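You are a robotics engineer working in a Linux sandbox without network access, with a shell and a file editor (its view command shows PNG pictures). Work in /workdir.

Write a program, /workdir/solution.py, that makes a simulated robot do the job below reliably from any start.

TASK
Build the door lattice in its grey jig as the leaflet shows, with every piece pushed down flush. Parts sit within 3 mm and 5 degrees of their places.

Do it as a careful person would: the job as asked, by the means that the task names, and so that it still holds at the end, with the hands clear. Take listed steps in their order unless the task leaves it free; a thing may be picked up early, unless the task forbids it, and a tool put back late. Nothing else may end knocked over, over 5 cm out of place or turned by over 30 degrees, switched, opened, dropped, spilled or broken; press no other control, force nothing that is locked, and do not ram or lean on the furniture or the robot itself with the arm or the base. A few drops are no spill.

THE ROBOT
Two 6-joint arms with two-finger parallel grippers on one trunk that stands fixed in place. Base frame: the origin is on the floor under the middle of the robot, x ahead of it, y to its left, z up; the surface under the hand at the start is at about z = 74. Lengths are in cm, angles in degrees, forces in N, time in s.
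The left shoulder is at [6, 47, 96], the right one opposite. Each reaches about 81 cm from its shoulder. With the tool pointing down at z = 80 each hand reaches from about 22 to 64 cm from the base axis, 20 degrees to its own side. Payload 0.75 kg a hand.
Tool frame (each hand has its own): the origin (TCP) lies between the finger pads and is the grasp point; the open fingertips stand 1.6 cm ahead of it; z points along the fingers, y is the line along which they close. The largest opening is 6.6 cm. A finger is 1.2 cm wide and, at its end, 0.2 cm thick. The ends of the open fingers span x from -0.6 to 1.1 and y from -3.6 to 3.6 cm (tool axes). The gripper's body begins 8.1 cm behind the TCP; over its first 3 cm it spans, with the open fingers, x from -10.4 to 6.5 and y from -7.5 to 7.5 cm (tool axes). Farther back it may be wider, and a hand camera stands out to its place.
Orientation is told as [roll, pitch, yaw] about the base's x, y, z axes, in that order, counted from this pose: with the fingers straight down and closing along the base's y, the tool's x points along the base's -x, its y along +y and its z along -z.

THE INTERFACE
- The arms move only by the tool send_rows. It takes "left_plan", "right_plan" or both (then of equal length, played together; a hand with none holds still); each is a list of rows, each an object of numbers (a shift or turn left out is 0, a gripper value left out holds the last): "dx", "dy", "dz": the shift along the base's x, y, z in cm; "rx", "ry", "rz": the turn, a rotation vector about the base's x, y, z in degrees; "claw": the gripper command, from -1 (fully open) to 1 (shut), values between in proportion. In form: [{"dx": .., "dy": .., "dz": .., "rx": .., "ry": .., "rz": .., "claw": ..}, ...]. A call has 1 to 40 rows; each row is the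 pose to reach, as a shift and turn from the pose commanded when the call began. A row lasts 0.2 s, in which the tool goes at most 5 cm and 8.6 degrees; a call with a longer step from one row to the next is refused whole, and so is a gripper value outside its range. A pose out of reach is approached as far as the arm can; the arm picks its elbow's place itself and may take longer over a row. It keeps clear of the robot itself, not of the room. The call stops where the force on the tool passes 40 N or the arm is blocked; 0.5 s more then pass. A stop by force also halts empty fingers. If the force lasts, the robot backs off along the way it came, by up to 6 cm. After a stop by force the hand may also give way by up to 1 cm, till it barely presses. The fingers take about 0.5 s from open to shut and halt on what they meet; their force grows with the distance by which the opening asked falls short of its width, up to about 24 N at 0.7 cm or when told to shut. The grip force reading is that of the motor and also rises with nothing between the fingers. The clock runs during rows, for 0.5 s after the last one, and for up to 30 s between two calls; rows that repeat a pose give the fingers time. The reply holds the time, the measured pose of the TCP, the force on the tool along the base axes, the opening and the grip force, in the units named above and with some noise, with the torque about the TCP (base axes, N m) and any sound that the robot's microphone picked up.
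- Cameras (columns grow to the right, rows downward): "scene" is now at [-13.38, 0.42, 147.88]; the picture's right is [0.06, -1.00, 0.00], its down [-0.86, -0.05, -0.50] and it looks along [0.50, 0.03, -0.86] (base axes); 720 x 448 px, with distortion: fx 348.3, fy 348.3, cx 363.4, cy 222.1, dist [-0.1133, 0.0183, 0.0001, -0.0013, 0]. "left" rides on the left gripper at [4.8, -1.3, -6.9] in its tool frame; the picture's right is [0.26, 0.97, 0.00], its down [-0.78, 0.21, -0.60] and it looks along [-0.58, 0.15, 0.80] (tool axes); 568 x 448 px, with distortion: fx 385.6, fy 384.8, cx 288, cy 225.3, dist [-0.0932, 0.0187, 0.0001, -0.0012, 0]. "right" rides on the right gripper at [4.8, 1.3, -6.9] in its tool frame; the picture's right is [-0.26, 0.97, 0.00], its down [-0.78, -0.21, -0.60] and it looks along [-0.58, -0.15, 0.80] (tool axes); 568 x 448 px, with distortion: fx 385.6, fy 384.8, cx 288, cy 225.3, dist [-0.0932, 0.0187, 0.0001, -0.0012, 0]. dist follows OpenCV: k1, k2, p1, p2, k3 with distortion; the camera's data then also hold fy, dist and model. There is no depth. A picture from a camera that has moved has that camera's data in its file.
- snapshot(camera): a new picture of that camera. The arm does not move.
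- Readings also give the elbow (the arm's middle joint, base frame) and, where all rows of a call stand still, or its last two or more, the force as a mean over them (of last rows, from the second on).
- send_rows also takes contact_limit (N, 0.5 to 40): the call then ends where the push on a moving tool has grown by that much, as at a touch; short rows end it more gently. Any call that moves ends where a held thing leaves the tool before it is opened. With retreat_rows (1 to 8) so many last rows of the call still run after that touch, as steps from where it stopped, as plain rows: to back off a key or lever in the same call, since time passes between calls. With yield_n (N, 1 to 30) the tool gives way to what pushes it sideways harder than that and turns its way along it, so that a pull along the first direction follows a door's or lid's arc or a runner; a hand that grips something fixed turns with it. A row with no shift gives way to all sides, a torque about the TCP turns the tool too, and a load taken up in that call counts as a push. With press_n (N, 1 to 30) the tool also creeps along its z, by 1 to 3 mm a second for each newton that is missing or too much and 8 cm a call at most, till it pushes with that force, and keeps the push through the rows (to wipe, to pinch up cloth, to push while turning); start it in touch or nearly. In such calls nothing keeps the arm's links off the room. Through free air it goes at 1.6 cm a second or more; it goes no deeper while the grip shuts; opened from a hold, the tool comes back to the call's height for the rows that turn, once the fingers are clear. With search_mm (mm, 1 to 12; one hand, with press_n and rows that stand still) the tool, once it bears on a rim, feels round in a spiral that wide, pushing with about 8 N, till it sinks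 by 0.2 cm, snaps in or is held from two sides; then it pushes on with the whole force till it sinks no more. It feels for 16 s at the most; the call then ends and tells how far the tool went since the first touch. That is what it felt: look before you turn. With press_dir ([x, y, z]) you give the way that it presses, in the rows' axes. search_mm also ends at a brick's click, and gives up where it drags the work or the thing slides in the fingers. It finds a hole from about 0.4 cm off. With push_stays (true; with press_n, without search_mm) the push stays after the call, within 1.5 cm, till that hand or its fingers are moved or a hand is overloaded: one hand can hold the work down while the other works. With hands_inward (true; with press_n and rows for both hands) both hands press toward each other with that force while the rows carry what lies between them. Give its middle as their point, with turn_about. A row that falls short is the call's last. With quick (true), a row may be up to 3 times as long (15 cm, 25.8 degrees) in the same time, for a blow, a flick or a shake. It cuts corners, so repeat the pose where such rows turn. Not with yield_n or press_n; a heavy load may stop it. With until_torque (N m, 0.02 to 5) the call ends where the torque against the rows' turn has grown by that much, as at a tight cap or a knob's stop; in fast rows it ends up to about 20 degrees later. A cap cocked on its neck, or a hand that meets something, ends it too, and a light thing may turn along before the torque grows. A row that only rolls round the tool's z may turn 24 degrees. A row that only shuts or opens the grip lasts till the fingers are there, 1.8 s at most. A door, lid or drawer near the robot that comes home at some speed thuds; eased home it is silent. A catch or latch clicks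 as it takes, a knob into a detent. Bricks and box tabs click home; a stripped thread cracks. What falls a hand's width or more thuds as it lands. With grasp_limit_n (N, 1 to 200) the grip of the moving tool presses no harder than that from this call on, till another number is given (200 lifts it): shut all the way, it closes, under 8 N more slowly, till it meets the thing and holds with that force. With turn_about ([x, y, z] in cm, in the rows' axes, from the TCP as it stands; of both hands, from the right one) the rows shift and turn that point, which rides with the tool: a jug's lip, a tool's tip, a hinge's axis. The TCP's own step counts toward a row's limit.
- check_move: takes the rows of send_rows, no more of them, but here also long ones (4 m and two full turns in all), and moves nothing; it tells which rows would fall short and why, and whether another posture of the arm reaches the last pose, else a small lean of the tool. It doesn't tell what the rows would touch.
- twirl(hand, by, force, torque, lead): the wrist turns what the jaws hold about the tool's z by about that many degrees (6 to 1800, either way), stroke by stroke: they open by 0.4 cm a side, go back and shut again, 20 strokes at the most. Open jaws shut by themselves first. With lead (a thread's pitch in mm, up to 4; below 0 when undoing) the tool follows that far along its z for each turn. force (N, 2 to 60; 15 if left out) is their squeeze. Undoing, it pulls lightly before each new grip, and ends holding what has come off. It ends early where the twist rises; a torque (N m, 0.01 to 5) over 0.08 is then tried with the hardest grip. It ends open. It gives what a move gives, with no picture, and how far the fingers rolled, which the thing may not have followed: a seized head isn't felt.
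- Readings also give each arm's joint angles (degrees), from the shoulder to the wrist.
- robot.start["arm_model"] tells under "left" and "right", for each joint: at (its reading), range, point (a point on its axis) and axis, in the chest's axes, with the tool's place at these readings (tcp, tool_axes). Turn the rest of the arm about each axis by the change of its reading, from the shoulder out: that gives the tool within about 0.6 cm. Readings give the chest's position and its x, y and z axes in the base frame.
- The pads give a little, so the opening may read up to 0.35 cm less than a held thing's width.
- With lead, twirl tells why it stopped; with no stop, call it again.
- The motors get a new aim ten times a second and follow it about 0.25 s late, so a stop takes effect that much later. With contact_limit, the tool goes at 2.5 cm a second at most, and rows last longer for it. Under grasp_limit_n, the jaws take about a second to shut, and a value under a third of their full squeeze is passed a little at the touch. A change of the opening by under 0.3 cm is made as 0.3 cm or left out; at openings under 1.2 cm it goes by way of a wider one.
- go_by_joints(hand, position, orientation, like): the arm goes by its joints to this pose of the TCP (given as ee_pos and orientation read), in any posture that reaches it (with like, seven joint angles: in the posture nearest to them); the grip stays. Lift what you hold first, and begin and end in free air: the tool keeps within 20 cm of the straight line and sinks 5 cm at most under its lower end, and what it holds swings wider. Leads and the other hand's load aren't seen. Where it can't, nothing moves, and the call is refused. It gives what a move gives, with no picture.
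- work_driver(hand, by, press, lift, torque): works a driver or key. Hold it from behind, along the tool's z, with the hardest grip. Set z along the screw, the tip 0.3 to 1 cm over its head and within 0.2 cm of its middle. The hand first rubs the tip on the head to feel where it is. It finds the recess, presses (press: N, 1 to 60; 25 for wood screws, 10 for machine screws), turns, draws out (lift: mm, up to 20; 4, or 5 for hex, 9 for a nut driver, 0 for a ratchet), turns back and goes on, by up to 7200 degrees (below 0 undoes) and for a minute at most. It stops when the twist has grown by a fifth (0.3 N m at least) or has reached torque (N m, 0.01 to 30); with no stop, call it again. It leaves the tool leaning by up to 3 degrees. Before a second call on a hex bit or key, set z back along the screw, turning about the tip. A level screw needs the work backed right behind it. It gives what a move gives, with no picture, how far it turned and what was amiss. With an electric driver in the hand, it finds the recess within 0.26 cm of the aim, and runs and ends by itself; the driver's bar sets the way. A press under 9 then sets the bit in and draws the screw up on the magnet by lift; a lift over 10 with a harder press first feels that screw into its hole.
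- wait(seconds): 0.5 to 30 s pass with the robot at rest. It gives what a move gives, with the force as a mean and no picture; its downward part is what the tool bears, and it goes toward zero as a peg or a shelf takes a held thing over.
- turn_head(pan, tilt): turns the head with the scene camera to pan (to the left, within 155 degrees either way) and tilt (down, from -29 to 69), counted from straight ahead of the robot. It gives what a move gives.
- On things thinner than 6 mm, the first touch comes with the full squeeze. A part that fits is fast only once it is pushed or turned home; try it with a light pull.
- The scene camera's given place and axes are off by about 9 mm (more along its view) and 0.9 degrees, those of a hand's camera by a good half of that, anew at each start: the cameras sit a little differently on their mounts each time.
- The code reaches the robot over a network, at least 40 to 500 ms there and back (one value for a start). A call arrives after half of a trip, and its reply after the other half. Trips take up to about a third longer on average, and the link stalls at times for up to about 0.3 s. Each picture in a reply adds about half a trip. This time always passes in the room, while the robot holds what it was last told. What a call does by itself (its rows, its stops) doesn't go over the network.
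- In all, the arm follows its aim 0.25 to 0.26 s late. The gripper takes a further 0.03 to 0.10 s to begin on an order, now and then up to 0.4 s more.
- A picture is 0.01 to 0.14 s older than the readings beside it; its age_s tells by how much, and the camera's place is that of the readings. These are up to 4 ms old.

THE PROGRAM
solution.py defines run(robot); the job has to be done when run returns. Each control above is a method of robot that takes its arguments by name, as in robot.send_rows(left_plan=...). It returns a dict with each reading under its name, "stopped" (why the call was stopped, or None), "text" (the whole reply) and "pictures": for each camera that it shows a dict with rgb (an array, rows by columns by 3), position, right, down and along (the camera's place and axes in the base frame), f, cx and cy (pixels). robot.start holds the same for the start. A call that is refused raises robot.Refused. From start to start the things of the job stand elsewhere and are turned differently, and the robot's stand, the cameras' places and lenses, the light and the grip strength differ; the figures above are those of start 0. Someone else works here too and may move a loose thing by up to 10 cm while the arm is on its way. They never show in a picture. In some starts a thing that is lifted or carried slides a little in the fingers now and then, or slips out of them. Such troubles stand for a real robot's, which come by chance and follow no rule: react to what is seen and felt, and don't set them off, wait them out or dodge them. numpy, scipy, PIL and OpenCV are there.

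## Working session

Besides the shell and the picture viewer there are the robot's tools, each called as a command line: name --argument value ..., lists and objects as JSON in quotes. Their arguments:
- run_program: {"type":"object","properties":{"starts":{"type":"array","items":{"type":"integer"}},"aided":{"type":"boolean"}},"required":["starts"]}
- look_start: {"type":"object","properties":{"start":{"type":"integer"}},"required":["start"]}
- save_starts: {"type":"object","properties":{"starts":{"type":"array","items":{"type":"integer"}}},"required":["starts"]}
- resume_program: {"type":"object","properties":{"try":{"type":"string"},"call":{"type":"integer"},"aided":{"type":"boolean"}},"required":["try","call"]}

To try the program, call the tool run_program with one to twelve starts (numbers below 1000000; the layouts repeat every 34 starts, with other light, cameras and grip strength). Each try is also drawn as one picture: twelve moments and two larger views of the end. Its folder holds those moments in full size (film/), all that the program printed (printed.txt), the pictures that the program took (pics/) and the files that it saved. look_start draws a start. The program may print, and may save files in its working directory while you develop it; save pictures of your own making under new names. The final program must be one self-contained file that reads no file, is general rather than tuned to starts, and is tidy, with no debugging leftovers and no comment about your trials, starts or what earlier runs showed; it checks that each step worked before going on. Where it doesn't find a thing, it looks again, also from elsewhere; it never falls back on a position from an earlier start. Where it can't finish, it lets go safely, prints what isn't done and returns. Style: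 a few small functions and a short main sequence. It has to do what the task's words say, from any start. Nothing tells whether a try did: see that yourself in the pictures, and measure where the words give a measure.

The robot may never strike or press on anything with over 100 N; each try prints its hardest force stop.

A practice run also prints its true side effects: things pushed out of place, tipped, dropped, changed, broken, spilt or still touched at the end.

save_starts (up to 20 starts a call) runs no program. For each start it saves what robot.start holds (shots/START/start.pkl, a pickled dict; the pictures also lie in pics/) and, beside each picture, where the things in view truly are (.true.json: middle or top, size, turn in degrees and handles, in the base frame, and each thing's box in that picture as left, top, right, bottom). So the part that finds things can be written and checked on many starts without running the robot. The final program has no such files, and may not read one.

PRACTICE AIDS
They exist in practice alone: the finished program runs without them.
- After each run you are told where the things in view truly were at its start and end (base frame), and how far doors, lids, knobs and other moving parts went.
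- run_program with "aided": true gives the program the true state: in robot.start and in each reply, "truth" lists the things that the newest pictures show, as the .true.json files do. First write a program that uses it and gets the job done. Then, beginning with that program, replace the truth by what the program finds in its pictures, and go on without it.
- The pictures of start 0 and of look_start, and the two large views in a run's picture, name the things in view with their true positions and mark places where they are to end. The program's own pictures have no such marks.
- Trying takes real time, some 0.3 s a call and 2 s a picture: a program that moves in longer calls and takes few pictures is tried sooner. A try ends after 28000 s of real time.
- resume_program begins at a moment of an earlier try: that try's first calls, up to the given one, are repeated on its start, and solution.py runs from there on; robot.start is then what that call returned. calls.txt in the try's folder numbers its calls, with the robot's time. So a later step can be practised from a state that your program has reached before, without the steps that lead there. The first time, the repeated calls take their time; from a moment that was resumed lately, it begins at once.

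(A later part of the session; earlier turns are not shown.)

```bash
cd /workdir && cat src/70_moves.py
```

```text
# ------------------------------------------------------------------------------------ handling a piece

PADS = pose(*TIP - (0, 0, 0.5))
SLIDE = np.array([0.3, 0.05, 0.3, 0.2, 3, 0.2])
KEEP_OFF = Shape('robot', [box(-2.3, 2.3, -3, 3, -3, 3)])


def locate_slid(views, things, shape, pads):
    """The best fit of a held shape, and its score; a slide is believed only where it fits clearly better."""
    fits = [locate(views, things, shape, [pads], SLIDE * k) for k in (1, 3)]
    fits.append(fit_shape(views, things, shape, pads, SLIDE, (3, 2, 2)))
    return max(((at, share - min(0.35 * norm((at - pads)[:3, 3]), 0.12)) for at, share in fits), key=lambda fit: fit[1])


class Grip:
    """A piece in a hand, on its way to the goal of a leg."""

    def __init__(self, bench, piece, leg):
        self.bench, self.piece, self.arm, self.hold = bench, piece, leg.arm, leg.hold
        self.turn, self.goal, self.held = leg.turn, leg.goal, inv(leg.hold.tool)
        self.place, self.push, self.aim_off = {}, dict(ahead=0, left=0, down=0), np.zeros(3)
        self.worked_in = False

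    def backed(self, tool, by):
        """A pose of the tool, drawn back from the side on which it holds the piece."""
        return pose(*by * (tool @ self.held @ self.hold.side)[:3, 2]) @ tool

    def thread(self, grasp):
        """Leads a finger into the lap, as the hand's camera shows it, on the slant of its back; gives the grasp."""
        arm, piece = self.arm, self.piece
        arm.rest()
        view = arm.snapshot()
        at, share = locate([view], self.bench.things(piece), piece.shape, [piece.at], piece.spread(0.2, 0.12, 0.12))
        print('    thread', piece.name, round(share, 2), six(inv(piece.at) @ at), six(at))  # DEBUG
        keep(piece.name, [view], self.bench.things(piece) + [(piece.shape, at)])  # DEBUG
        outward = (grasp @ self.held)[:3, 0]
        if share > 0.55:
            grasp = pose(*outward * (outward @ (at - piece.at)[:3, 3])) @ grasp
        entry = pose(*0.05 * outward) @ grasp
        arm.settle(self.backed(entry, 1.1), (0.25, 0.08, 0.2), tries=7)
        arm.move(self.backed(entry, 0.45), pose(*0.15 * outward) @ grasp, pace=0.15)
        print('      threaded', six(inv(arm.tool()) @ grasp), arm.opening)  # DEBUG
        return grasp

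    def close(self, source):
        """Closes the fingers on the piece."""
        arm, hold = self.arm, self.hold
        grasp = source @ self.turn @ hold.tool
        arm.move(arm.above(4), self.backed(grasp, max(CARRY_LEVEL + 1 - source[2, 3], 4)), self.backed(grasp, 2),
                 opening=hold.span + hold.gap)
        arm.settle(self.backed(grasp, 1.3), 0.2)
        if hold.is_tight:
            grasp = self.thread(grasp)
        else:
            arm.move(grasp, pace=0.2)
        arm.grip(0, rows=5, grasp_limit_n=200)
        self.held = pose(*six(inv(arm.tool()) @ grasp) * [1, 0, 1, 0, 1, 0]) @ self.held
        print('      gripped', arm.opening, six(inv(arm.tool()) @ grasp))  # DEBUG
        self.check()

    def lift(self):
        """Lifts the piece clear of what it lies on; where it may bind, the other hand holds the lattice down."""
        arm, piece, helper = self.arm, self.piece, self.bench.other(self.arm)
        self.follow()
        if (self.worked_in or piece.may_bind()) and hold_down(helper, arm, piece):
            arm.move(raised(arm.tool(), max(CARRY_LEVEL - piece.at[2, 3], 1.5)), pace=0.3)
            helper.move(helper.tool() @ pose(z=-6), pace=0.7)
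            self.bench.park(helper)
        elif piece.at[2, 3] < CARRY_LEVEL - 1:
            arm.move(raised(arm.tool(), 1), pace=0.3)
        self.worked_in = False
        self.follow()

    def holds_it(self):
        return -0.3 < self.arm.opening - self.hold.span < 0.15

    def check(self):
        if not self.holds_it():
            raise Trouble(f'{self.piece.name} is not in the fingers')

    def bring(self):
        """Carries the piece above its goal; gives whether the hand can set it there."""
        self.lift()
        arm, above = self.arm, raised(self.goal, CARRY_LEVEL - self.goal[2, 3]) @ inv(self.held)
        extra = 0 if norm(change(arm.tool(), above)[:2]) < 1.5 else 3 if self.piece.is_bar else 1
        rise = max(CARRY_LEVEL + extra - (arm.tool() @ self.held)[2, 3], 0)
        arm.move(raised(arm.tool(), rise), raised(above, extra), above)
        return (self.sight() or not self.piece.is_bar) and self.reaches()

    def reaches(self, dip=0.0):
        """Whether the hand, as it now holds the piece, could set it at its goal with the far end dipped so much."""
        tool = raised(self.goal @ askew(self.piece, tilt=-dip), 0.8) @ inv(self.held)
        return room(self.arm, pose(*0.25 * self.arm.inward(tool)) @ tool) > -0.5

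    def sight(self):
        """Sees with both cameras how the piece lies in the fingers, between which it may slide and pivot."""
        bench, piece, watcher = self.bench, self.piece, self.bench.other(self.arm)
        self.check()
        hidden_along = (pose(rz=12 * watcher.sign * self.hold.in_lap) @ self.goal)[:3, 0]
        bench.watch(watcher, self.goal[:3, 3] + (0, 0, 1.5), 33, hidden_along if piece.kind == 'strip' else None)
        self.follow()
        views = [bench.look(arm, piece) for arm in (watcher, self.arm)]
        self.check()
        pads, between = views[1].at @ inv(self.arm.camera) @ PADS, inv(PADS) @ self.held
        at, share = locate_slid(views, bench.things(piece), piece.shape.moved(between), pads)
        seen = share > (0.44 if piece.is_bar else 0.33)
        print('    sight', piece.name, round(share, 2), six(inv(pads) @ at), six(at @ between))  # DEBUG
        keep(piece.name, views, bench.things(piece) + [(piece.shape, at @ between)])  # DEBUG
        if seen:
            self.held = inv(self.arm.tool()) @ at @ between
            self.follow()
        return seen

    def follow(self):
        self.piece.at = self.arm.tool() @ self.held

    def tool(self):
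        side = self.hold.side
        return pose(*self.aim_off) @ self.goal @ side @ askew(self.piece, **self.place) @ inv(self.held @ side)

    def is_last(self):
        return norm((self.goal - self.piece.place)[:3, 3]) < 0.01

    def miss(self):
        """The pose of the piece, as six numbers, seen from its goal."""
        return six(inv(self.goal) @ self.arm.tool() @ self.held)

    def is_astride(self):
        """Whether it holds the piece on the lattice, so near to its place that it need not be lifted."""
        limits = (0.7, 0.7, 2.2, 20, 10, 3) if self.piece.is_bar else (0.5, 0.5, 2.2, 12, 12, 6)
        return not self.piece.is_lower_bar and self.is_last() and (np.abs(self.miss()) < limits).all()

    def height(self):
        """How far the piece stands above its goal, at the fingers."""
        spot = inv(self.held) @ pose(*TIP)
        return (self.arm.tool() @ self.held @ spot - self.goal @ spot)[2, 3]

    def force(self):
        return self.goal[:3, :3] @ [self.push['ahead'], self.push['left'], -self.push['down']]

    def hover(self, **place):
        self.place, self.push, self.aim_off = place, dict(ahead=0, left=0, down=0), np.zeros(3)
        self.aim_off = self.arm.settle(self.tool(), 0.15) * (1, 1, 0)

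    def go(self, pace=0.15, **steps):
        """Steers the piece through places near its goal, and with pushes (N); gives its height."""
        way, forces = [], []
        for values in np.broadcast(*steps.values(), [0]):
            start, force = self.tool(), self.force()
            for name, value in zip(steps, values):
                (self.push if name in self.push else self.place)[name] = value
            rows = self.arm.path(start, self.tool(), pace, 1 + norm(self.force() - force) / 3)
            way += rows
            forces += list(np.linspace(force, self.force(), len(rows) + 1)[1:])
        self.arm.send(self.arm.led(way, forces))
        print('      go', *[f'{k}={np.array(v).round(2)}' for k, v in steps.items()], '->', six(inv(self.goal) @ self.arm.tool() @ self.held), round(self.height(), 2))  # DEBUG
        return self.height()

    def work_down(self, level, press):
        """Pushes the piece down to a level; where it sticks, it is rubbed to and fro ever harder."""
        size, strokes = 0, np.array([[1, -1, 0, 0, 0], [0, 0, 1, -1, 0]])
        for _ in range(5):
            before = self.height()
            if before < level:
                break
            if self.go(up=max(before - 0.15, -0.1), down=press) > level and size:
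                rub = min(0.5 * (size + 1), 2.2) * strokes
                self.go(along=0.2 * strokes[0], aside=0.2 * strokes[1], ahead=rub[0], left=rub[1], pace=0.1)
            size += self.height() > before - 0.1

    def centre(self):
        """Slides a bar sideways, with as much push as it takes, till it stands over the laps below."""
        for _ in range(7):
            if abs(self.miss()[1]) < 0.12:
                break
            self.go(up=self.height() - 0.15, down=3, left=self.push['left'] - 1.3 * np.sign(self.miss()[1]))
        self.ease()

    def push_in(self):
        """Pushes a bar halfway home while the fingers still keep it from rolling."""
        for press in (3, 7, 12, 17, 22):
            if self.go(up=self.height() - 0.2, down=press) < 0.85:
                break
        self.ease()

    def ease(self):
        self.go(up=self.height() - 0.1, ahead=0, left=0, down=0)

    def loosen(self):
        self.arm.grip(self.hold.span + 0.22)

    def shake_down(self):
        """Pushes the loose bar from side to side between the fingers, so that it drops where it fits."""
        self.go(up=0.3 - carry(self.goal @ inv(self.held), TIP)[2] + 0.48 * abs(self.hold.tool[2, 0]),
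                aside=[0, 0.4, -0.4, 0.35, -0.35, 0], swing=[0, 0, 0, 0.2, 0.2, 0], pace=0.18)

    def let_go(self):
        self.arm.grip(self.hold.span + (0.2 if self.hold.is_tight else 0.5))
        self.arm.move(self.backed(self.arm.tool(), 2.5), pace=0.4)


def set_down(grip):
    grip.bring()
    grip.hover(up=0.4)
    grip.go(up=-0.15, pace=0.1)
    grip.piece.at = grip.goal


def seat_lower_bar(grip):
    """The left end drops in first; the bar is pushed home against it, and the other end follows."""
    left = np.sign(grip.goal[1, 0])
    grip.hover(along=-0.25 * left, up=1.2)
    grip.loosen()
    grip.shake_down()
    grip.arm.grip(0, rows=5, grasp_limit_n=5)
    grip.go(along=[0.4 * left, 0.1 * left])
    grip.loosen()
    grip.shake_down()


def seat_far_bar(grip):
    """Held by one end, the bar feels for the far pocket first, then for the near one."""
    grip.hover(along=0.3, up=1.5, tilt=-0.2)
    grip.go(up=1.4, swing=[0, 0.7, -0.7, 0.4, 0], tilt=[-0.9, -1.0, -1.2, -1.4, -1.4], pace=0.05)
    grip.go(along=-0.35, up=1.3, tilt=-1.3)
    for _ in range(4):
        if grip.go(up=0.3, tilt=-0.3, aside=[0, 0.6, -0.6, 0], swing=[0, -0.6, 0.6, 0]) < 0.25:
            break


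def seat_upper_bar(grip):
    """The laps feel for those of the lower bars. To try anew the bar is barely lifted, as these may cling to it."""
    grip.hover(up=min(grip.height() + 0.3, 1.9))
    grip.work_down(1.35, press=3)
    grip.centre()


def seat_in_cell(grip):
    """The piece is rubbed till it sinks into the mouth of its joints; held by one end, it dips the other in first."""
    dip = next((dip for dip in (0.3, 0.2, 0.1) if grip.hold.by_end and grip.reaches(dip + 0.2)), 0)
    back = 0.1 * grip.hold.by_end
    grip.hover(along=back, up=np.clip(grip.height() + 0.6, 1.3, 2.0 + dip), tilt=-dip)
    grip.go(along=[back, 0], up=[min(grip.height(), 1.6), 1.05], pace=0.1)
    grip.work_down(1.3, press=2)
    grip.ease()


def insert(grip):
    """Brings a piece into its joints; gives whether it may be let go there."""
    piece = grip.piece
    for _ in range(3):
        if not (grip.is_astride() and grip.reaches() or grip.bring()):
            break
        if piece.is_lower_bar:
            (seat_far_bar if grip.hold.in_lap else seat_lower_bar)(grip)
            piece.at = grip.goal
            return True
        grip.worked_in = True
        (seat_upper_bar if piece.is_bar else seat_in_cell)(grip)
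        grip.sight()
        if piece.has_entered() and not piece.may_topple():
            if piece.is_bar:
                grip.push_in()
            return True
    return grip.is_astride() and (piece.is_bar or piece.has_entered())


def put_aside(grip):
    """Sets a piece that has shifted in the fingers down on the mat, to be taken anew; level, if the hand can."""
    def awkward(goal):
        return effort(grip.arm, goal @ inv(grip.held))

    grip.lift()
    grip.arm.recover()
    grip.bench.park(grip.bench.other(grip.arm))
    goals = stopovers(grip.piece, grip.hold.roll, range(0, 360, 45))
    if min(map(awkward, goals)) == np.inf:
        goals = [goal @ grip.hold.tool @ grip.held for goal in goals]
    grip.goal = min(goals, key=awkward)
    set_down(grip)


def hand_over(giver):
    """The other hand takes a fallen piece from its next side, a quarter turn nearer to upright; gives its grip."""
    bench, piece = giver.bench, giver.piece
    giver.bring()
    busy = piece.at @ pose(carry(inv(giver.held), TIP)[0])
    leg = cheapest(piece, onward_legs(bench, [bench.other(giver.arm)], piece, next_roll(giver.hold.roll), piece.at,
                                      [(KEEP_OFF, busy)]))
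    if not leg:
        raise Trouble(f'the other hand does not reach {piece.name}')
    taker = Grip(bench, piece, leg)
    try:
        taker.close(piece.at)
    except Trouble:
        taker.let_go()
        raise
    giver.let_go()
    bench.park(giver.arm)
    return taker


def carry_piece(bench, piece):
    """Takes a piece one leg nearer to its place."""
    roll = piece.roll()
    leg = cheapest(piece, meeting_legs(bench, piece, roll) if roll else
                   onward_legs(bench, bench.arms, piece, 0, piece.untwisted(), bench.things(piece)))
    if not leg:
        return shove(bench, piece)
    if not bench.confirm(piece, leg.arm) or piece.roll() != roll:
        return
    grip, placed = Grip(bench, piece, leg), False
    try:
        grip.close(piece.untwisted())
        checkpoint(piece.name + ' held', bench, grip)  # DEBUG
        if roll:
            grip = hand_over(grip)
        if not grip.is_last():
            set_down(grip)
        elif insert(grip):
            placed = True
        else:
            put_aside(grip)
    except Trouble:
        grip.follow()
        if not grip.holds_it() or piece.may_bind():
            raise
        put_aside(grip)
    grip.let_go()
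    if placed:
        bench.inspect(piece)


# ------------------------------------------------------------------------------------ pushing flush

def pointers(arms, spot, yaws, best_yaw=0):
    """The arms and tool poses that press on a spot with the lowest edge of the fingertips, the most upright first."""
    ways = []
    for arm in arms:
        for lean in (0, 10, 15, 20, 25, 30, 35, 40, 44):
            for yaw in yaws:
                tool = hand_pose(spot, yaw, lean) @ pose(x=-0.48 * (lean > 0))
                least = min(room(arm, tool), room(arm, raised(tool, 2)))
                if least > 1.5:
                    ways.append((lean / 10 + 8 / least + abs((yaw - best_yaw + 90) % 180 - 90) / 200, arm, tool))
    return [way[1:] for way in sorted(ways, key=lambda way: way[0])]


def shoves(piece):
    """Spots behind the ends of a piece, each with a way along the jig's walls that leads out to the free mat."""
    middle, half = piece.at[:3, 3], piece.thickness() / 2
    for end in sorted(carry(piece.at, piece.ends), key=lambda end: -end[0]):
        back = pose(*end, rz=np.clip(90 * np.round(heading(end - middle) / 90), -90, 90))
        ahead = -back[:3, 0]
        out = 18 - 6 * ahead[0] - (2 * middle - end) @ ahead if np.abs(middle[:2]).max() > 13 else 0
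        ups, asides = np.linspace(0.1 - half, half - 0.15, 3), (0, 0.5, -0.5, 0.9, -0.9)
        for length, up, aside in product((max(out, 5), 4), ups, asides):
            yield carry(back, (0.7 + half, aside, up)), length * ahead


def shove_paths(bench, piece):
    """Arms, and ways for their fingertips, that would meet the piece from behind and nothing else."""
    itself, others = [(piece.shape, piece.at)], bench.things(piece)
    for spot, way in shoves(piece):
        for arm, tool in pointers(bench.arms, spot, range(-90, 91, 30), heading(way) + 90)[:50]:
            steps = [pose(*share * way) @ tool for share in np.linspace(0, 1, int(norm(way)) + 2)]
            if (not clashes(itself, tool, 0) and any(clashes(itself, step, 0, -0.12) for step in steps[1:4]) and
                    all(room(arm, step) > 0 and not clashes(others, step, 0, 0.2) for step in steps)):
                yield arm, tool, way


def shove(bench, piece):
    """Where the fingers cannot get round a piece, their tips shove it to a better spot."""
    arm, tool, way = next(islice(shove_paths(bench, piece), piece.tried.count('shove'), None), (None,) * 3)
    if arm is None:
        raise Trouble(f'no hand reaches {piece.name}')
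    piece.tried.append('shove')
    print(piece.name, arm.side, 'drag', carry(tool, TIP), way, six(tool @ DOWN)[3:], 0)  # DEBUG
    bench.park(bench.other(arm))
    arm.move(arm.above(4), raised(tool, 6), raised(tool, 3), opening=0)
    arm.settle(raised(tool, 2.3), 0.12)
    arm.move(raised(tool, 0.9), pace=0.2)
    print('      dragging', change(raised(tool, 0.9), arm.tool()))  # DEBUG
    if change(tool, arm.tool())[2] > 1.3:
        raise Trouble(f'the fingers do not get behind {piece.name}')
    arm.move(tool, pace=0.2)
    arm.send(arm.led(arm.path(tool, pose(*way) @ tool, 0.4)), contact_limit=20)
    print('      dragged', change(pose(*way) @ tool, arm.tool()))  # DEBUG
    arm.move(pose(*-0.5 * unit(way)) @ raised(arm.tool(), 3), pace=0.5)
    piece.at, piece.lost = pose(*way - unit(way)) @ piece.at, True


def press(arm, tool, opening, height, forces):
    """Comes down with the fingertips on a piece of some height, and pushes ever harder toward a pose."""
    arm.move(arm.above(4), raised(tool, 3.3), opening=opening)
    arm.settle(raised(tool, height + 0.5), 0.12)
    for force in forces:
        way = arm.path(arm.tool(), raised(tool, max(height - 0.2, 0)), 0.15, 4)
        pushed = np.linalg.lstsq(arm.levers(way[-1]), arm.strain / SOFTNESS, rcond=None)[0]
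        arm.send(arm.led(way, np.linspace(pushed, (0, 0, -force), len(way))))
        *stray, height = change(tool, arm.tool())[:3]
        print('      press', force, (arm.tool() - tool)[:3, 3])  # DEBUG
        if force > 15 and height < 0.08 or force > 5 and norm(stray) > 0.35:
            break


def hold_down(helper, arm, piece):
    """Bears on a lower bar, as near to the middle as the other hand leaves room; gives whether it does."""
    busy = arm.body() + [(PALM, raised(arm.tool(), 3)), (piece.shape, piece.at)]
    points = np.linspace(*np.r_[PALM.edges, FINGER_SHADE.edges].transpose(1, 0, 2), 9).reshape(-1, 3)
    for x, y in sorted(product((-INNER, INNER, -OUTER), (1.5, 5, 8)), key=norm):
        for _, tool in pointers([helper], (x, y * helper.sign, FLOOR + HEIGHT), range(-90, 91, 15)):
            if not any(inside(busy, carry(raised(tool, up), points), 1.8).any() for up in (0, 3.3)):
                print('   hold down', helper.side, x, y, six(tool @ DOWN)[3:])  # DEBUG
                press(helper, tool, 0, 0.1, (2, 9, 22))
                return True
    print('   hold down: no room')  # DEBUG
    return False


def line_up(bench):
    """Nudges the lower bars to the left ends of their pockets, so that their laps stand in line."""
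    bench.park(bench.arms[0])
    for bar in bench.pieces[:4]:
        for arm, tool in pointers(bench.arms[1:], (bar.place[0, 3], -12.7, 0.3), (0, 15, 30))[:1]:
            if not clashes(bench.things()[len(BENCH):], tool, 0):
                arm.move(arm.above(3), raised(tool, 3), opening=0)
                arm.settle(tool, 0.12)
                arm.move(pose(y=1.1) @ tool, pace=0.15)
                print('   nudged', arm.tip())  # DEBUG
                arm.move(tool, raised(tool, 3), pace=0.3)


def push(bench, piece, spot, most):
    """One push on a spot of the piece's top, or as near to it as a hand can reach."""
    both_tips = piece.is_ring and not spot.any()
    for share in (1,) if piece.is_ring else (1, 0.92, 0.85, 0.65, 0.45):
        top = share * spot + (0, 0, HEIGHT / 2)
        flush = carry(piece.place, top)
        for arm, tool in pointers(bench.arms, flush, (-45, 45) if both_tips else range(-90, 91, 15)):
            print('   push', piece.name, arm.side, top, six(tool @ DOWN)[3:], most)  # DEBUG
            bench.park(bench.other(arm))
            height = max(carry(piece.aligned(), top)[2] - flush[2], 0.1)
            press(arm, tool, 4.2 * both_tips, height, (2, 9, 16, most, most))
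            return arm.move(raised(tool, 3), pace=0.5)


def push_spots(piece):
    """Where to push next, as the piece then sits: first in the middle, then where it is highest or sticks."""
    def highest(out):
        return out * unit(piece.ends[piece.misfit()[1].argmax()])

    if np.ptp(piece.misfit()[1]) < 0.4:
        yield highest(0.8 if piece.kind == 'strip' and piece.laps_up else 0)
    if piece.is_upper_bar:
        joint = highest(OUTER)
        yield from (joint, -joint, 0 * joint)
    for _ in range(5):
        yield highest(INNER if piece.is_upper_bar else OUTER if piece.is_bar else 2.2)


def push_home(bench, piece):
    """Pushes, ever harder, and looks in turn; gives False if the piece does not give way."""
    for turn, spot in enumerate(push_spots(piece)):
        push(bench, piece, spot, min(26 + 2 * turn, 32))
        bench.inspect(piece)
        if piece.lost or piece.is_flush() or not piece.has_entered():
            return True
    return False
```

```bash
cd /workdir && cat src/80_main.py src/60_bench.py src/50_holds.py
```

```text
# ------------------------------------------------------------------------------------ the job

ATTEMPTS = 12


def mend(bench, piece):
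    """Pushes a piece down again if it has risen, and puts it back if it has gone; gives whether it had to."""
    print('RISEN', piece.name, piece.misfit())  # DEBUG
    bench.inspect(piece)
    amiss = piece.lost or not piece.is_flush()
    if amiss and not piece.lost:
        push_home(bench, piece)
    if piece.lost:
        install(bench, piece)
    return amiss


def look_over(bench, pieces):
    """Looks over pieces that were put in, and sees to those that no longer show flush; gives whether all were."""
    views = bench.views(bench.pieces[0], np.zeros(3), 38)
    doubtful = [piece for piece in pieces if not (
        bench.measure(piece, views, [piece.at, raised(piece.at, 0.45)], piece.spread(0.05, 0.05, 0.2), 0.55) and
        piece.is_flush(0.2))]
    return sum(mend(bench, piece) for piece in doubtful) == 0


def install(bench, piece):
    """Does whatever the piece needs next, as the pictures show it, till it sits flush."""
    jammed = False
    for attempt in range(ATTEMPTS):
        try:
            if attempt in (4, 8):
                look_over(bench, bench.pieces[:bench.pieces.index(piece)])
            if piece.lost:
                bench.find(piece)
            if piece.is_flush(0.28 if jammed else 0.17):
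                return
            if piece.has_entered() and not jammed:
                jammed = not push_home(bench, piece)
            else:
                jammed = False
                if piece is bench.pieces[4]:
                    line_up(bench)
                carry_piece(bench, piece)
        except Trouble as trouble:
            print(f'{piece.name}: {trouble}')
            piece.lost = True
            bench.clear()
    raise Trouble(f'{piece.name} does not go in')


def build(bench):
    try:
        for piece in bench.pieces:
            install(bench, piece)
            checkpoint(piece.name + ' done', bench)  # DEBUG
        for _ in range(3):
            with suppress(Trouble):
                if look_over(bench, bench.pieces):
                    break
            bench.clear()
    finally:
        bench.clear()


def run(robot):
    bench = Bench(robot)
    try:
        bench.survey()
        build(bench)
    except Trouble as trouble:
        print(f'Stopped: {trouble}.')
    left = [piece.name for piece in bench.pieces if piece.lost or not piece.is_flush(0.28)]
    print(f'Not flush in the jig: {", ".join(left)}.' if left else 'All pieces sit flush in the jig.')


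# ------------------------------------------------------------------------------------ the bench

SURE = 0.77
LOOKOUTS = [(14, -33), (-18, -28), (0, -35), (0, 0), (-20, 0), (0, -18), (0, 26), (-20, 24), (-5, -48)]


class Bench:
    """The two arms and what they know of the pieces."""

    def __init__(self, robot):
        self.robot, self.pieces = robot, kit()
        self.arms = [Arm(robot, 'left'), Arm(robot, 'right')]

    def things(self, but=None):
        return BENCH + [(piece.shape, piece.at) for piece in self.pieces if piece is not but and not piece.lost]

    def other(self, arm):
        return self.arms[arm is self.arms[0]]

    def park(self, arm):
        """Takes a hand out of the way."""
        rest = hand_pose((-20, 36 * arm.sign, 18), -20 * arm.sign)
        arm.recover()
        if norm(change(arm.tool(), rest)[:3]) > 3:
            arm.move(arm.above(8), rest, pace=3)

    def clear(self):
        """Lets go of whatever the hands may hold, and takes them away."""
        for arm in sorted(self.arms, key=lambda arm: arm.tip()[2]):
            for _ in range(3):
                with suppress(Trouble):
                    arm.grip(min(arm.opening + 0.6, FULL_OPENING))
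                    self.park(arm)
                    break

    def survey(self):
        """Finds the jig, and lets each arm learn its way about it."""
        for arm in self.arms:
            arm.jump(hand_pose((36, 38 * arm.sign, 96), -20 * arm.sign))
        for pan, tilt in ((0, 48), (-6, 42), (6, 54), (0, 36)):
            self.robot.turn_head(pan=pan, tilt=tilt)
            jig = find_jig(View(self.robot.snapshot(camera='scene')['pictures']['scene']), self.things())
            if jig is not None:
                break
        else:
            raise Trouble('the jig does not show')
        for arm in self.arms:
            arm.jig = jig
        for arm in self.arms:
            calibrate(arm, self.things())
            find_end_stop(arm)
            self.park(arm)

    def watch(self, arm, point, distance=30, across=None):
        """Turns a free hand's camera on a point; if a direction is given, so that it does not look along it."""
        arm.recover()
        way = (point - arm.mount(arm.model)[:3, 3]) * [1, 1, 0]
        if across is not None:
            angle = (heading(way) - heading(across) + 90) % 180 - 90
            way = carry(pose(rz=np.copysign(max(35 - abs(angle), 0), angle)), way)
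        back, height = norm(way) - np.clip(norm(way) - 0.83 * distance, 24, 56), 8 + 0.28 * distance
        tool = hand_pose((0, 0, 0), 0, np.clip(heading((height, back)) - 36, -20, 30))
        tool = pose(rz=heading(way) - heading((tool @ arm.camera)[:3, 2])) @ tool
        tool = pose(*point - back * unit(way) + (0, 0, height) - (tool @ arm.camera)[:3, 3]) @ tool
        if norm(change(arm.tool(), tool)[:3]) > 1.5 or arm.opening < 6:
            if arm.tip()[2] < 3:
                arm.move(arm.above(4), pace=1)
            arm.move(arm.above(5), tool, pace=3, opening=FULL_OPENING)

    def look(self, arm, piece):
        """A picture from a hand, with its camera placed by the other things that are known."""
        arm.rest()
        view = arm.snapshot()
        shades = view.shades + self.other(arm).body()
        view.shades = shades + [(piece.shape, piece.at)]
        first = view.at  # DEBUG
        fit_camera(view, self.things(piece), (0.04,) * 3 + (0.1,) * 3, (3, 2))
        print('    look', arm.side, six(inv(first) @ view.at))  # DEBUG
        view.shades = shades
        return view

    def views(self, piece, point, distance=30):
        """Pictures of a point from both hands."""
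        for arm in sorted(self.arms, key=lambda arm: norm(arm.tip() - point)):
            self.watch(arm, point, distance)
        return [self.look(arm, piece) for arm in self.arms]

    def could_lie(self, piece, at):
        """Whether the piece, in this pose, would rest on something and not be buried in the jig or another piece."""
        things, core = self.things(piece), carry(at, piece.core)
        buried = (inside(things[:1], core - (0, 0, piece.thickness(at) / 2 - 0.3), -0.1).any() or
                  inside(things[len(BENCH):], core, 0.1).mean() > 0.5)
        return inside(things, core - (0, 0, 0.4), 0.75).any() and not buried

    def measure(self, piece, views, guesses, spread, least=SURE):
        """Looks for the piece near some guessed poses; gives the share of its edges that show, or 0 if too few do."""
        at, share = locate(views, self.things(piece), piece.shape, guesses, spread, partial(self.could_lie, piece))
        print('    measure', piece.name, round(share, 2), six(inv(guesses[0]) @ at), six(at))  # DEBUG
        keep(piece.name, views, self.things(piece) + [(piece.shape, at)])  # DEBUG
        if share <= least:
            return 0
        piece.at = at
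        return share

    def confirm(self, piece, arm):
        """Makes sure, from close by, that the piece still lies where it did."""
        self.park(self.other(arm))
        self.watch(arm, piece.at[:3, 3], 24 if piece.is_bar else 18)
        guesses = [piece.at @ pose(rx=roll) for roll in ((0, 180) if piece.strayed and not piece.is_ring else (0,))]
        least = 0.45 if piece.strayed else 0.7
        piece.lost = not self.measure(piece, [self.look(arm, piece)], guesses, piece.spread(0.3, 0.2, 0.02), least)
        piece.strayed = False
        return not piece.lost

    def inspect(self, piece):
        """Sees how the piece sits in its place."""
        views = self.views(piece, piece.place[:3, 3])
        guesses = [raised(piece.place, height) for height in (0, 0.45, 0.9, 1.35)] + [piece.at]
        piece.lost = not (self.measure(piece, views, guesses, piece.spread(0.2, 0.1, 0.35)) or
                          self.measure(piece, views, guesses, piece.spread(0.6, 0.5, 0.5)))
        if not piece.lost and piece.is_flush():
            piece.at = raised(piece.place, max(piece.misfit()[1].mean(), 0))

    def seek(self, piece, x, y):
        """Seeks the piece's colour around a point; gives the views, and the poses in which it may lie there."""
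        for _ in range(2):
            views = self.views(piece, np.array([x, y, -0.5]))
            maps = [evidence(view, self.things(piece), piece.kind) for view in views]
            at, score = search_colour(views, maps, piece.core, pose(x, y, -0.5), np.array([8, 8, 1, 3, 4, 60]))
            print('    seek', piece.name, round(x, 1), round(y, 1), round(score, 2), six(at))  # DEBUG
            if score < 0.4:
                return views, []
            if norm(at[:2, 3] - (x, y)) < 5:
                break
            x, y = at[:2, 3]
        spots = [at] if self.could_lie(piece, at) else [at] + [view.slid(at, TABLE + 0.4) for view in views]
        rolls = (0,) if piece.is_ring else range(0, 360, 90 if piece.is_bar else 45)
        return views, [spot @ pose(along, rx=roll)
                       for spot, roll, along in product(spots, rolls, (-1.5, 0, 1.5) if piece.is_bar else (0,))]

    def find(self, piece):
        """Looks for a piece where it was last known to be, then around there, then all over the mat."""
        last, spread = piece.at[:2, 3], piece.spread(0.6, 0.5, 0.5)
        below = pose(*last, -0.9, rz=heading(piece.at[:2, 0]))
        best = self.measure(piece, self.views(piece, below[:3, 3]), [below, piece.at], spread, 0.65)
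        for x, y in [last, *LOOKOUTS] if best < SURE else ():
            views, guesses = self.seek(piece, x, y)
            if guesses:
                best = self.measure(piece, views, guesses, spread + (0, 0, 0, 6, 0, 0), best or 0.55) or best
            if best:
                break
        piece.lost, piece.strayed = not best, True
        if piece.lost:
            raise Trouble(f'{piece.name} is nowhere to be seen')


# ------------------------------------------------------------------------------------ ways to hold

CARRY_LEVEL, DECK_EDGE = 3.0, 22.8
HAND_CORNERS = [(6.5, 0, -5.7), (0, 7.7, -8), (0, -7.7, -8), (-10.4, 0, -10.3)]
FINGER_RIMS = [np.r_[ring, (ring[::2] + ring[1::2]) / 2] for ring in finger_blocks()[0]]
FINGER_POINTS = np.linspace(*FINGER_RIMS, 6).reshape(-1, 3)


class Hold:
    """A way to hold a piece: the tool's pose in the piece's frame, and the width between the pads."""

    def __init__(self, roll, tip, yaw, lean, span, gap, cost):
        self.roll, self.side = roll, pose(rx=roll)
        self.tool = self.side @ raised(hand_pose(tip, yaw, lean), 0.48 * np.sin(np.radians(lean)))
        self.span, self.gap, self.is_tight, self.cost = span, gap, gap < 0.6, cost + (lean / 25) ** 2
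        self.in_lap, self.by_end = (tip[0] > 0 and yaw % 180 == turn for turn in (90, 0))
        self.key = roll, *np.round(tip[:2], 1).tolist(), yaw, lean


def holds(piece, roll):
    """Holds from the side that the roll turns up; those from the top lie on the piece's +x half.

    They go across the piece; or, with a finger in an upturned lap, along it, so that the hand may lean across."""
    strip, (width, height) = piece.kind == 'strip', piece.section(roll)
    level = max(height / 2 - 1.05, 0.05 - height / 2)
    spots = [1.0, 1.4, 2.0, 2.7] if strip else [0, 1.5, 5.2, 6.7, 8.0]
    for lean in (0, 10, 20, 25, 30, 34, 38, 41, 44, 47, 50):
        ahead = 0.45 * np.cos(np.radians(lean)) * min(lean / 20, 1)
        for way in (1, -1):
            if piece.is_ring:
                for back in (0, 0.7, 1.3):
                    yield Hold(roll, (0, -way * back, level), 90 * way, lean, width, 1.4, back)
                yield Hold(roll, (0, 0, level), 45 * way, lean, RING_FLATS, 0.68, 8)
                continue
            for x in [sign * x for x in spots[1:] for sign in (1, -1)] if roll else spots:
                yield Hold(roll, (x, 0, level), 90 - 90 * way, lean, width, 1.2, abs(x) / (3 if strip else 6))
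            if piece.laps_up and not roll:
                start, end = (width / 2 + PLAY if strip else lap_cuts()[-1]), piece.length / 2
                tip = (start + end) / 2, way * ahead, 0.1
                yield Hold(0, tip, 90 * way, lean, end - start, 0.5 if strip else 0.7, 10)


def askew(piece, along=0.0, aside=0.0, up=0.0, swing=0.0, tilt=0.0):
    """A pose close to a place. Its far end may swing aside and tilt up by some more cm."""
    end = pose(piece.length / 2)
    pitch, yaw = np.degrees([tilt / piece.length, -swing / piece.length])
    return pose(along, aside, up) @ end @ pose(ry=pitch, rz=yaw) @ inv(end)


def room(arm, tool):
    """How far inside its range the arm is at a pose; below zero if its hand is too near the bench or the robot."""
    corners = carry(tool, HAND_CORNERS)
    for (x, y, z), (ahead, _, _) in zip(corners, carry(arm.jig, corners)):
        ground = 0.7 if max(abs(x), abs(y)) < 15.5 else -0.2 if abs(x + 1) < 14.5 and y > -32 else TABLE + 0.5
        if z < ground + 0.25 or z < 8 and ahead < DECK_EDGE - 0.6 * max(z, 0):
            return -1
    return arm.slack(arm.joints(tool))


def effort(arm, tool):
    """How awkward a pose is for an arm."""
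    least = room(arm, tool)
    if least <= 0:
        return np.inf
    stretched = least < 6 and room(arm, pose(*-0.5 * arm.inward(tool)) @ tool) < 0
    return 4 / (least + 1) + 2 * stretched + abs(arm.joints(tool)[5]) / 150


def inside(things, points, margin=0.0):
    """Which of the points lie in any of the things."""
    found = np.zeros(len(points), bool)
    for shape, at in things:
        local = carry(inv(at), points)
        for normals, offsets in shape.planes:
            found |= (local @ normals.T < offsets + margin).all(1)
    return found


def clashes(things, tool, opening, margin=0.0):
    """Whether the fingers would be in something."""
    points = np.concatenate([carry(at, FINGER_POINTS - (0, 0, 0.15)) for _, at in fingers(tool, opening)])
    return inside(things, points, margin).any()


class Leg:
    """One trip of a piece in one hand; turn tells which of its like ends or sides is held."""

    def __init__(self, cost=np.inf, arm=None, hold=None, turn=None, goal=None):
        self.cost, self.arm, self.hold, self.turn, self.goal = cost, arm, hold, turn, goal


def best_leg(arms, piece, roll, source, goals, things=()):
    """The cheapest arm and hold that reach a piece both at the source and at one of the goals."""
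    best = Leg()
    for hold in sorted(holds(piece, roll), key=lambda hold: hold.cost):
        for arm in arms if hold.cost < best.cost else ():
            last, k = min((effort(arm, raised(goal, 0.8) @ hold.tool), k) for k, goal in enumerate(goals))
            for turn in piece.turns[:1 if roll else None] if hold.cost + last < best.cost else ():
                grasp = source @ turn @ hold.tool
                cost = hold.cost + last + effort(arm, grasp) + 0.3 * piece.tried.count((arm.side, hold.key))
                if cost < best.cost and not clashes(things, grasp, hold.span + hold.gap):
                    best = Leg(cost, arm, hold, turn, goals[k])
    return best


def stopovers(piece, roll, yaws):
    """Poses on the free mat in front of the jig, which both arms reach."""
    return [pose(-20 + piece.is_bar, 0, TABLE + piece.section(roll)[1] / 2, rz=yaw) @ pose(rx=-roll)
            for yaw in yaws if yaw % 180 == 90 or not piece.is_bar]


def onward_legs(bench, arms, piece, roll, source, things):
    """The best trip of a piece straight to its place, and those by way of the mat."""
    if roll:
        return [best_leg(arms, piece, roll, source, stopovers(piece, roll, (0, 90, 180, 270)), things)]
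    legs = [best_leg(arms, piece, 0, source, piece.alike(piece.place), things)]
    for stop in stopovers(piece, 0, (90, 0, 45, 135)) if legs[0].cost > 7 else ():
        legs.append(best_leg(arms, piece, 0, source, piece.alike(stop), things))
        legs[-1].cost += 3 + best_leg(bench.arms, piece, 0, stop, piece.alike(piece.place)).cost
    return legs


def next_roll(roll):
    return 0 if roll % 180 else 90


def meeting_legs(bench, piece, roll):
    """For each arm, the best trip that shows the other hand the next side of a fallen piece."""
    legs = []
    for arm in bench.arms:
        yaw = 0 if (roll - next_roll(roll)) * arm.sign < 0 else 180
        meeting = pose(-19, 0, CARRY_LEVEL, rx=45 * arm.sign) @ pose(rz=yaw) @ pose(rx=-next_roll(roll))
        legs.append(best_leg([arm], piece, roll, piece.untwisted(), [meeting], bench.things(piece)))
    return legs


def cheapest(piece, legs):
    """The best of some legs, or None if none of them will do."""
    leg = min(legs, key=lambda leg: leg.cost)
    if leg.cost == np.inf:
        return None
    piece.tried.append((leg.arm.side, leg.hold.key))
    print(piece.name, leg.arm.side, leg.hold.key, leg.goal[:3, 3], round(leg.cost, 1))  # DEBUG
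    return leg
```

```bash
cd /workdir && cp -r src src_062 && cat tmp/sl.py && cat dev/util.py | head -80 && python3 dev/k3.py 062_start147 'strip [48]' 90 170
```

```text
exec(open('/workdir/dev/util.py').read())
import re
run='062_start147'; L=load(run); T=open(f'/workdir/runs/{run}/dbg.txt').read().split('\n')
S=pickle.loads(L[5]['strip 8 held']); held=S['grip']['held']; cam=S['arms'][S['grip']['arm']]['camera']
for k in (128,129,130,131):
    vs,th=seen_views(L[0],L[4][k]); shape=th[-1][0]; things=th[:-1]
    pads=vs[1].at@inv(cam)@PADS; between=inv(PADS)@held; sh=shape.moved(between)
    fits=[locate(vs,things,sh,[pads],SLIDE*j) for j in (1,3)]+[fit_shape(vs,things,sh,pads,SLIDE,(3,2,2))]
    for at,share in fits:
        os_=[Outline(v,things+[(sh,at)],[len(things)],3).match(2) for v in vs]
        print(k,round(share,2),six(inv(pads)@at),six(at@between),[(int(o.hits().sum()),len(o.uv)) for o in os_])
import glob,pickle,sys,time
for f in sorted(glob.glob('/workdir/src/[1-8]*.py')): exec(compile(open(f).read(),f,'exec'))
sys.path.insert(0,'/workdir/dev')
from mont import mont, plot
np.set_printoptions(precision=2,suppress=True,linewidth=220)
def rundir(n=None):
    return sorted(glob.glob('/workdir/runs/*_*'),key=lambda s:int(s.split('/')[-1].split('_')[0]))[-1] if n in (None,'-') else glob.glob(f'/workdir/runs/{int(n):03d}_*')[0]
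def overlay(view,things,wanted=None,scale=2,flip=True,reach=2,text='',dots=True):
    o=Outline(view,things,wanted,4).match(reach); im=cv2.resize(view.rgb[:,:,::-1],None,fx=scale,fy=scale,interpolation=cv2.INTER_CUBIC)
    for p,h,w in zip(o.uv if dots else [],o.hits(),o.weight):
        cv2.circle(im,tuple(np.round(((p+.5)*scale-.5)*8).astype(int)),8,(255,0,0) if w==0 else (0,200,0) if h else (0,0,255),-1,cv2.LINE_AA,3)
    im=np.ascontiguousarray(im[::-1,::-1]) if flip else im
    cv2.putText(im,text,(5,25),0,0.7,(0,255,255),2); return im
def unflat(L):
    out=[]
    for d,at in L:
        s=Shape.__new__(Shape); vars(s).update(d); out.append((s,at))
    return out
def load(n=None):
    d='/workdir/runs/'+n if isinstance(n,str) and '_' in n else rundir(n)
    L=pickle.load(open(d+'/log.pkl','rb'))
    fs=sorted((f for f in glob.glob(d+'/pics/*.png') if '/000_' not in f),key=lambda s:int(s.split('/')[-1].split('_')[0]))
    if len(fs)!=len(L[0]): print('PICS',len(fs),len(L[0]))
    for l,f in zip(L[0][::-1],fs[::-1]): l['file']=f
    return L
def picture(l):
    return l['pic'] if 'rgb' in l['pic'] else dict(l['pic'],rgb=cv2.imread(l['file'])[:,:,::-1].copy())
def seen_views(LOG,S):
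    vs=[]
    for w in S['views']:
        v=View(picture(LOG[w['i']])); v.at=w['at']; v.shades=unflat(w['shades']); vs.append(v)
    return vs,unflat(S['things'])
def keep(*a): pass
def bench_of(run,point):
    L=pickle.load(open(f'/workdir/runs/{run}/log.pkl','rb')); S=pickle.loads(L[5][point])
    b=Bench.__new__(Bench); b.arms=[]; b.pieces=kit()
    for d in S['arms']:
        a=Arm.__new__(Arm); a.highest=np.array(HIGHEST_AIM); vars(a).update(d); b.arms.append(a)
    for p,d in zip(b.pieces,S['pieces']): p.at=d['at']; p.lost=d['lost']
    return b
== 062_start147 strip [48]
ht (0, 1.0, 0.0, 180, 0) ->-6.6,-6.6 c1.0: M84 0.95(-7.7,-28.4,-1.00 y-0 p-0 r-0) g0.44 S85 0.62(-6.8,-6.5,2.56 y-135 p0 r0) S86 0.64(-6.6,-6.6,1.16 y-135 p2 r-0) M87 0.9
ht (0, 1.0, 0.0, 180, 0) ->-6.6,-6.6 c1.7: M127 0.94(4.3,-28.4,-1.00 y-0 p0 r0) g0.42 S128 0.48(-6.9,-6.2,3.31 y135 p6 r1) S129 0.62(-6.6,-6.5,1.70 y135 p-0 r0) S130 0.67
ht (0, 1.0, 0.0, 0, 0) ->-6.6,-6.6 c1.6: M133 1.0(-20.0,0.0,-1.30 y-135 p0 r0) g0.44 S134 0.55(-6.7,-6.9,2.54 y-45 p0 r-0) S135 0.7(-6.5,-6.6,0.53 y-45 p4 r0) M136 0.93(-
ht (-90, -1.4, 0.0, 180, 0) ->-19.,0. c1.6: M198 0.99(-10.0,-5.4,0.98 y-69 p-0 r90) g1.5 S199 0.97(-18.8,0.3,2.85 y180 p-0 r45)
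t (0, 2.7, 0.0, 180, 0) ->-20.,0. c6.1: g0.4 S200 0.9(-20.2,0.1,2.89 y90 p1 r0)
ht (0, 1.0, 0.0, 180, 10) ->-6.6,-6.6 c1.2: M201 1.0(-20.0,0.0,-1.30 y90 p0 r-0) g0.44 S202 0.6(-6.3,-6.9,2.59 y-135 p0 r0) S203 0.55(-6.5,-6.4,1.56 y-135 p-0 r-0) S204 0
ht (0, 1.0, 0.0, 0, 10) ->-6.6,-6.6 c1.0: M207 1.0(-20.1,-0.1,-1.30 y-135 p-0 r-0) g0.44 S208 0.57(-6.6,-6.9,2.61 y45 p0 r-0) S209 0.57(-6.5,-6.5,1.49 y45 p1 r0) S210 0.5
ht (0, 1.4, 0.0, 180, 0) ->-6.6,-6.6 c1.0: M213 1.0(-20.0,0.1,-1.30 y45 p-0 r0) g0.4 S214 0.58(-6.6,-7.0,2.31 y-135 p1 r0) S215 0.58(-6.4,-6.5,1.55 y-135 p-5 r0) S216 0.5
ht (0, 1.4, 0.0, 180, 10) ->-6.6,-6.6 c1.2: M230 1.0(-20.0,0.0,-1.30 y-135 p-0 r-0) g0.42 S231 0.61(-6.5,-6.6,2.60 y-135 p-0 r0) S232 0.65(-6.3,-6.5,1.51 y-135 p-1 r0) S2
ht (0, 1.4, 0.0, 0, 10) ->-6.6,-6.6 c1.2: M236 0.99(-20.0,0.0,-1.30 y-135 p0 r-0) g0.44 S237 0.53(-6.7,-6.9,2.35 y45 p-1 r0) S238 0.56(-6.5,-6.4,1.52 y45 p1 r-0) S239 0.5
ht (0, 2.0, 0.0, 180, 0) ->-6.6,-6.6 c1.2: M242 1.0(-19.9,0.2,-1.30 y45 p0 r0) g0.4 S243 0.54(-6.7,-6.9,2.55 y-135 p1 r-0) S244 0.56(-6.4,-6.5,1.53 y-135 p-2 r0) S245 0.5
ht (0, 1.0, 0.0, 180, 0) ->-6.6,-6.6 c1.2: M248 1.0(-20.1,-0.0,-1.30 y-135 p0 r0) g0.44 S249 0.56(-6.4,-7.0,2.73 y-135 p0 r0) S250 0.55(-6.4,-6.4,1.53 y-135 p-1 r0) S251 
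ht (0, 1.0, 0.0, 180, 10) ->-6.6,-6.6 c1.3: M265 1.0(-20.0,0.1,-1.30 y-135 p-0 r-0) g0.44 S266 0.62(-6.7,-6.7,2.47 y-135 p0 r-0) S267 0.65(-6.3,-6.4,1.50 y-135 p-1 r0) S2
ht (0, 1.0, 0.0, 0, 10) ->-6.6,-6.6 c1.3: M271 0.99(-20.1,0.1,-1.30 y-135 p0 r-0) g0.44 S272 0.56(-6.6,-7.1,2.38 y45 p-0 r0) S273 0.57(-6.4,-6.3,1.52 y45 p1 r-0) S274 0.6
ht (0, 1.4, 0.0, 180, 0) ->-6.6,-6.6 c1.3: M277 0.99(-20.0,0.1,-1.30 y45 p0 r0) g0.44 S278 0.55(-6.6,-6.8,2.34 y-135 p1 r-0) S279 0.59(-6.2,-6.3,1.54 y-135 p-1 r0) S280 0
ht (0, 2.0, 0.0, 180, 10) ->-6.6,-6.6 c1.4: M283 1.0(-20.0,0.1,-1.30 y-135 p-0 r-0) g0.4 S284 0.7(-6.6,-6.7,2.39 y-135 p1 r0) S285 0.69(-6.4,-6.4,1.58 y-135 p-2 r0) S286 
```

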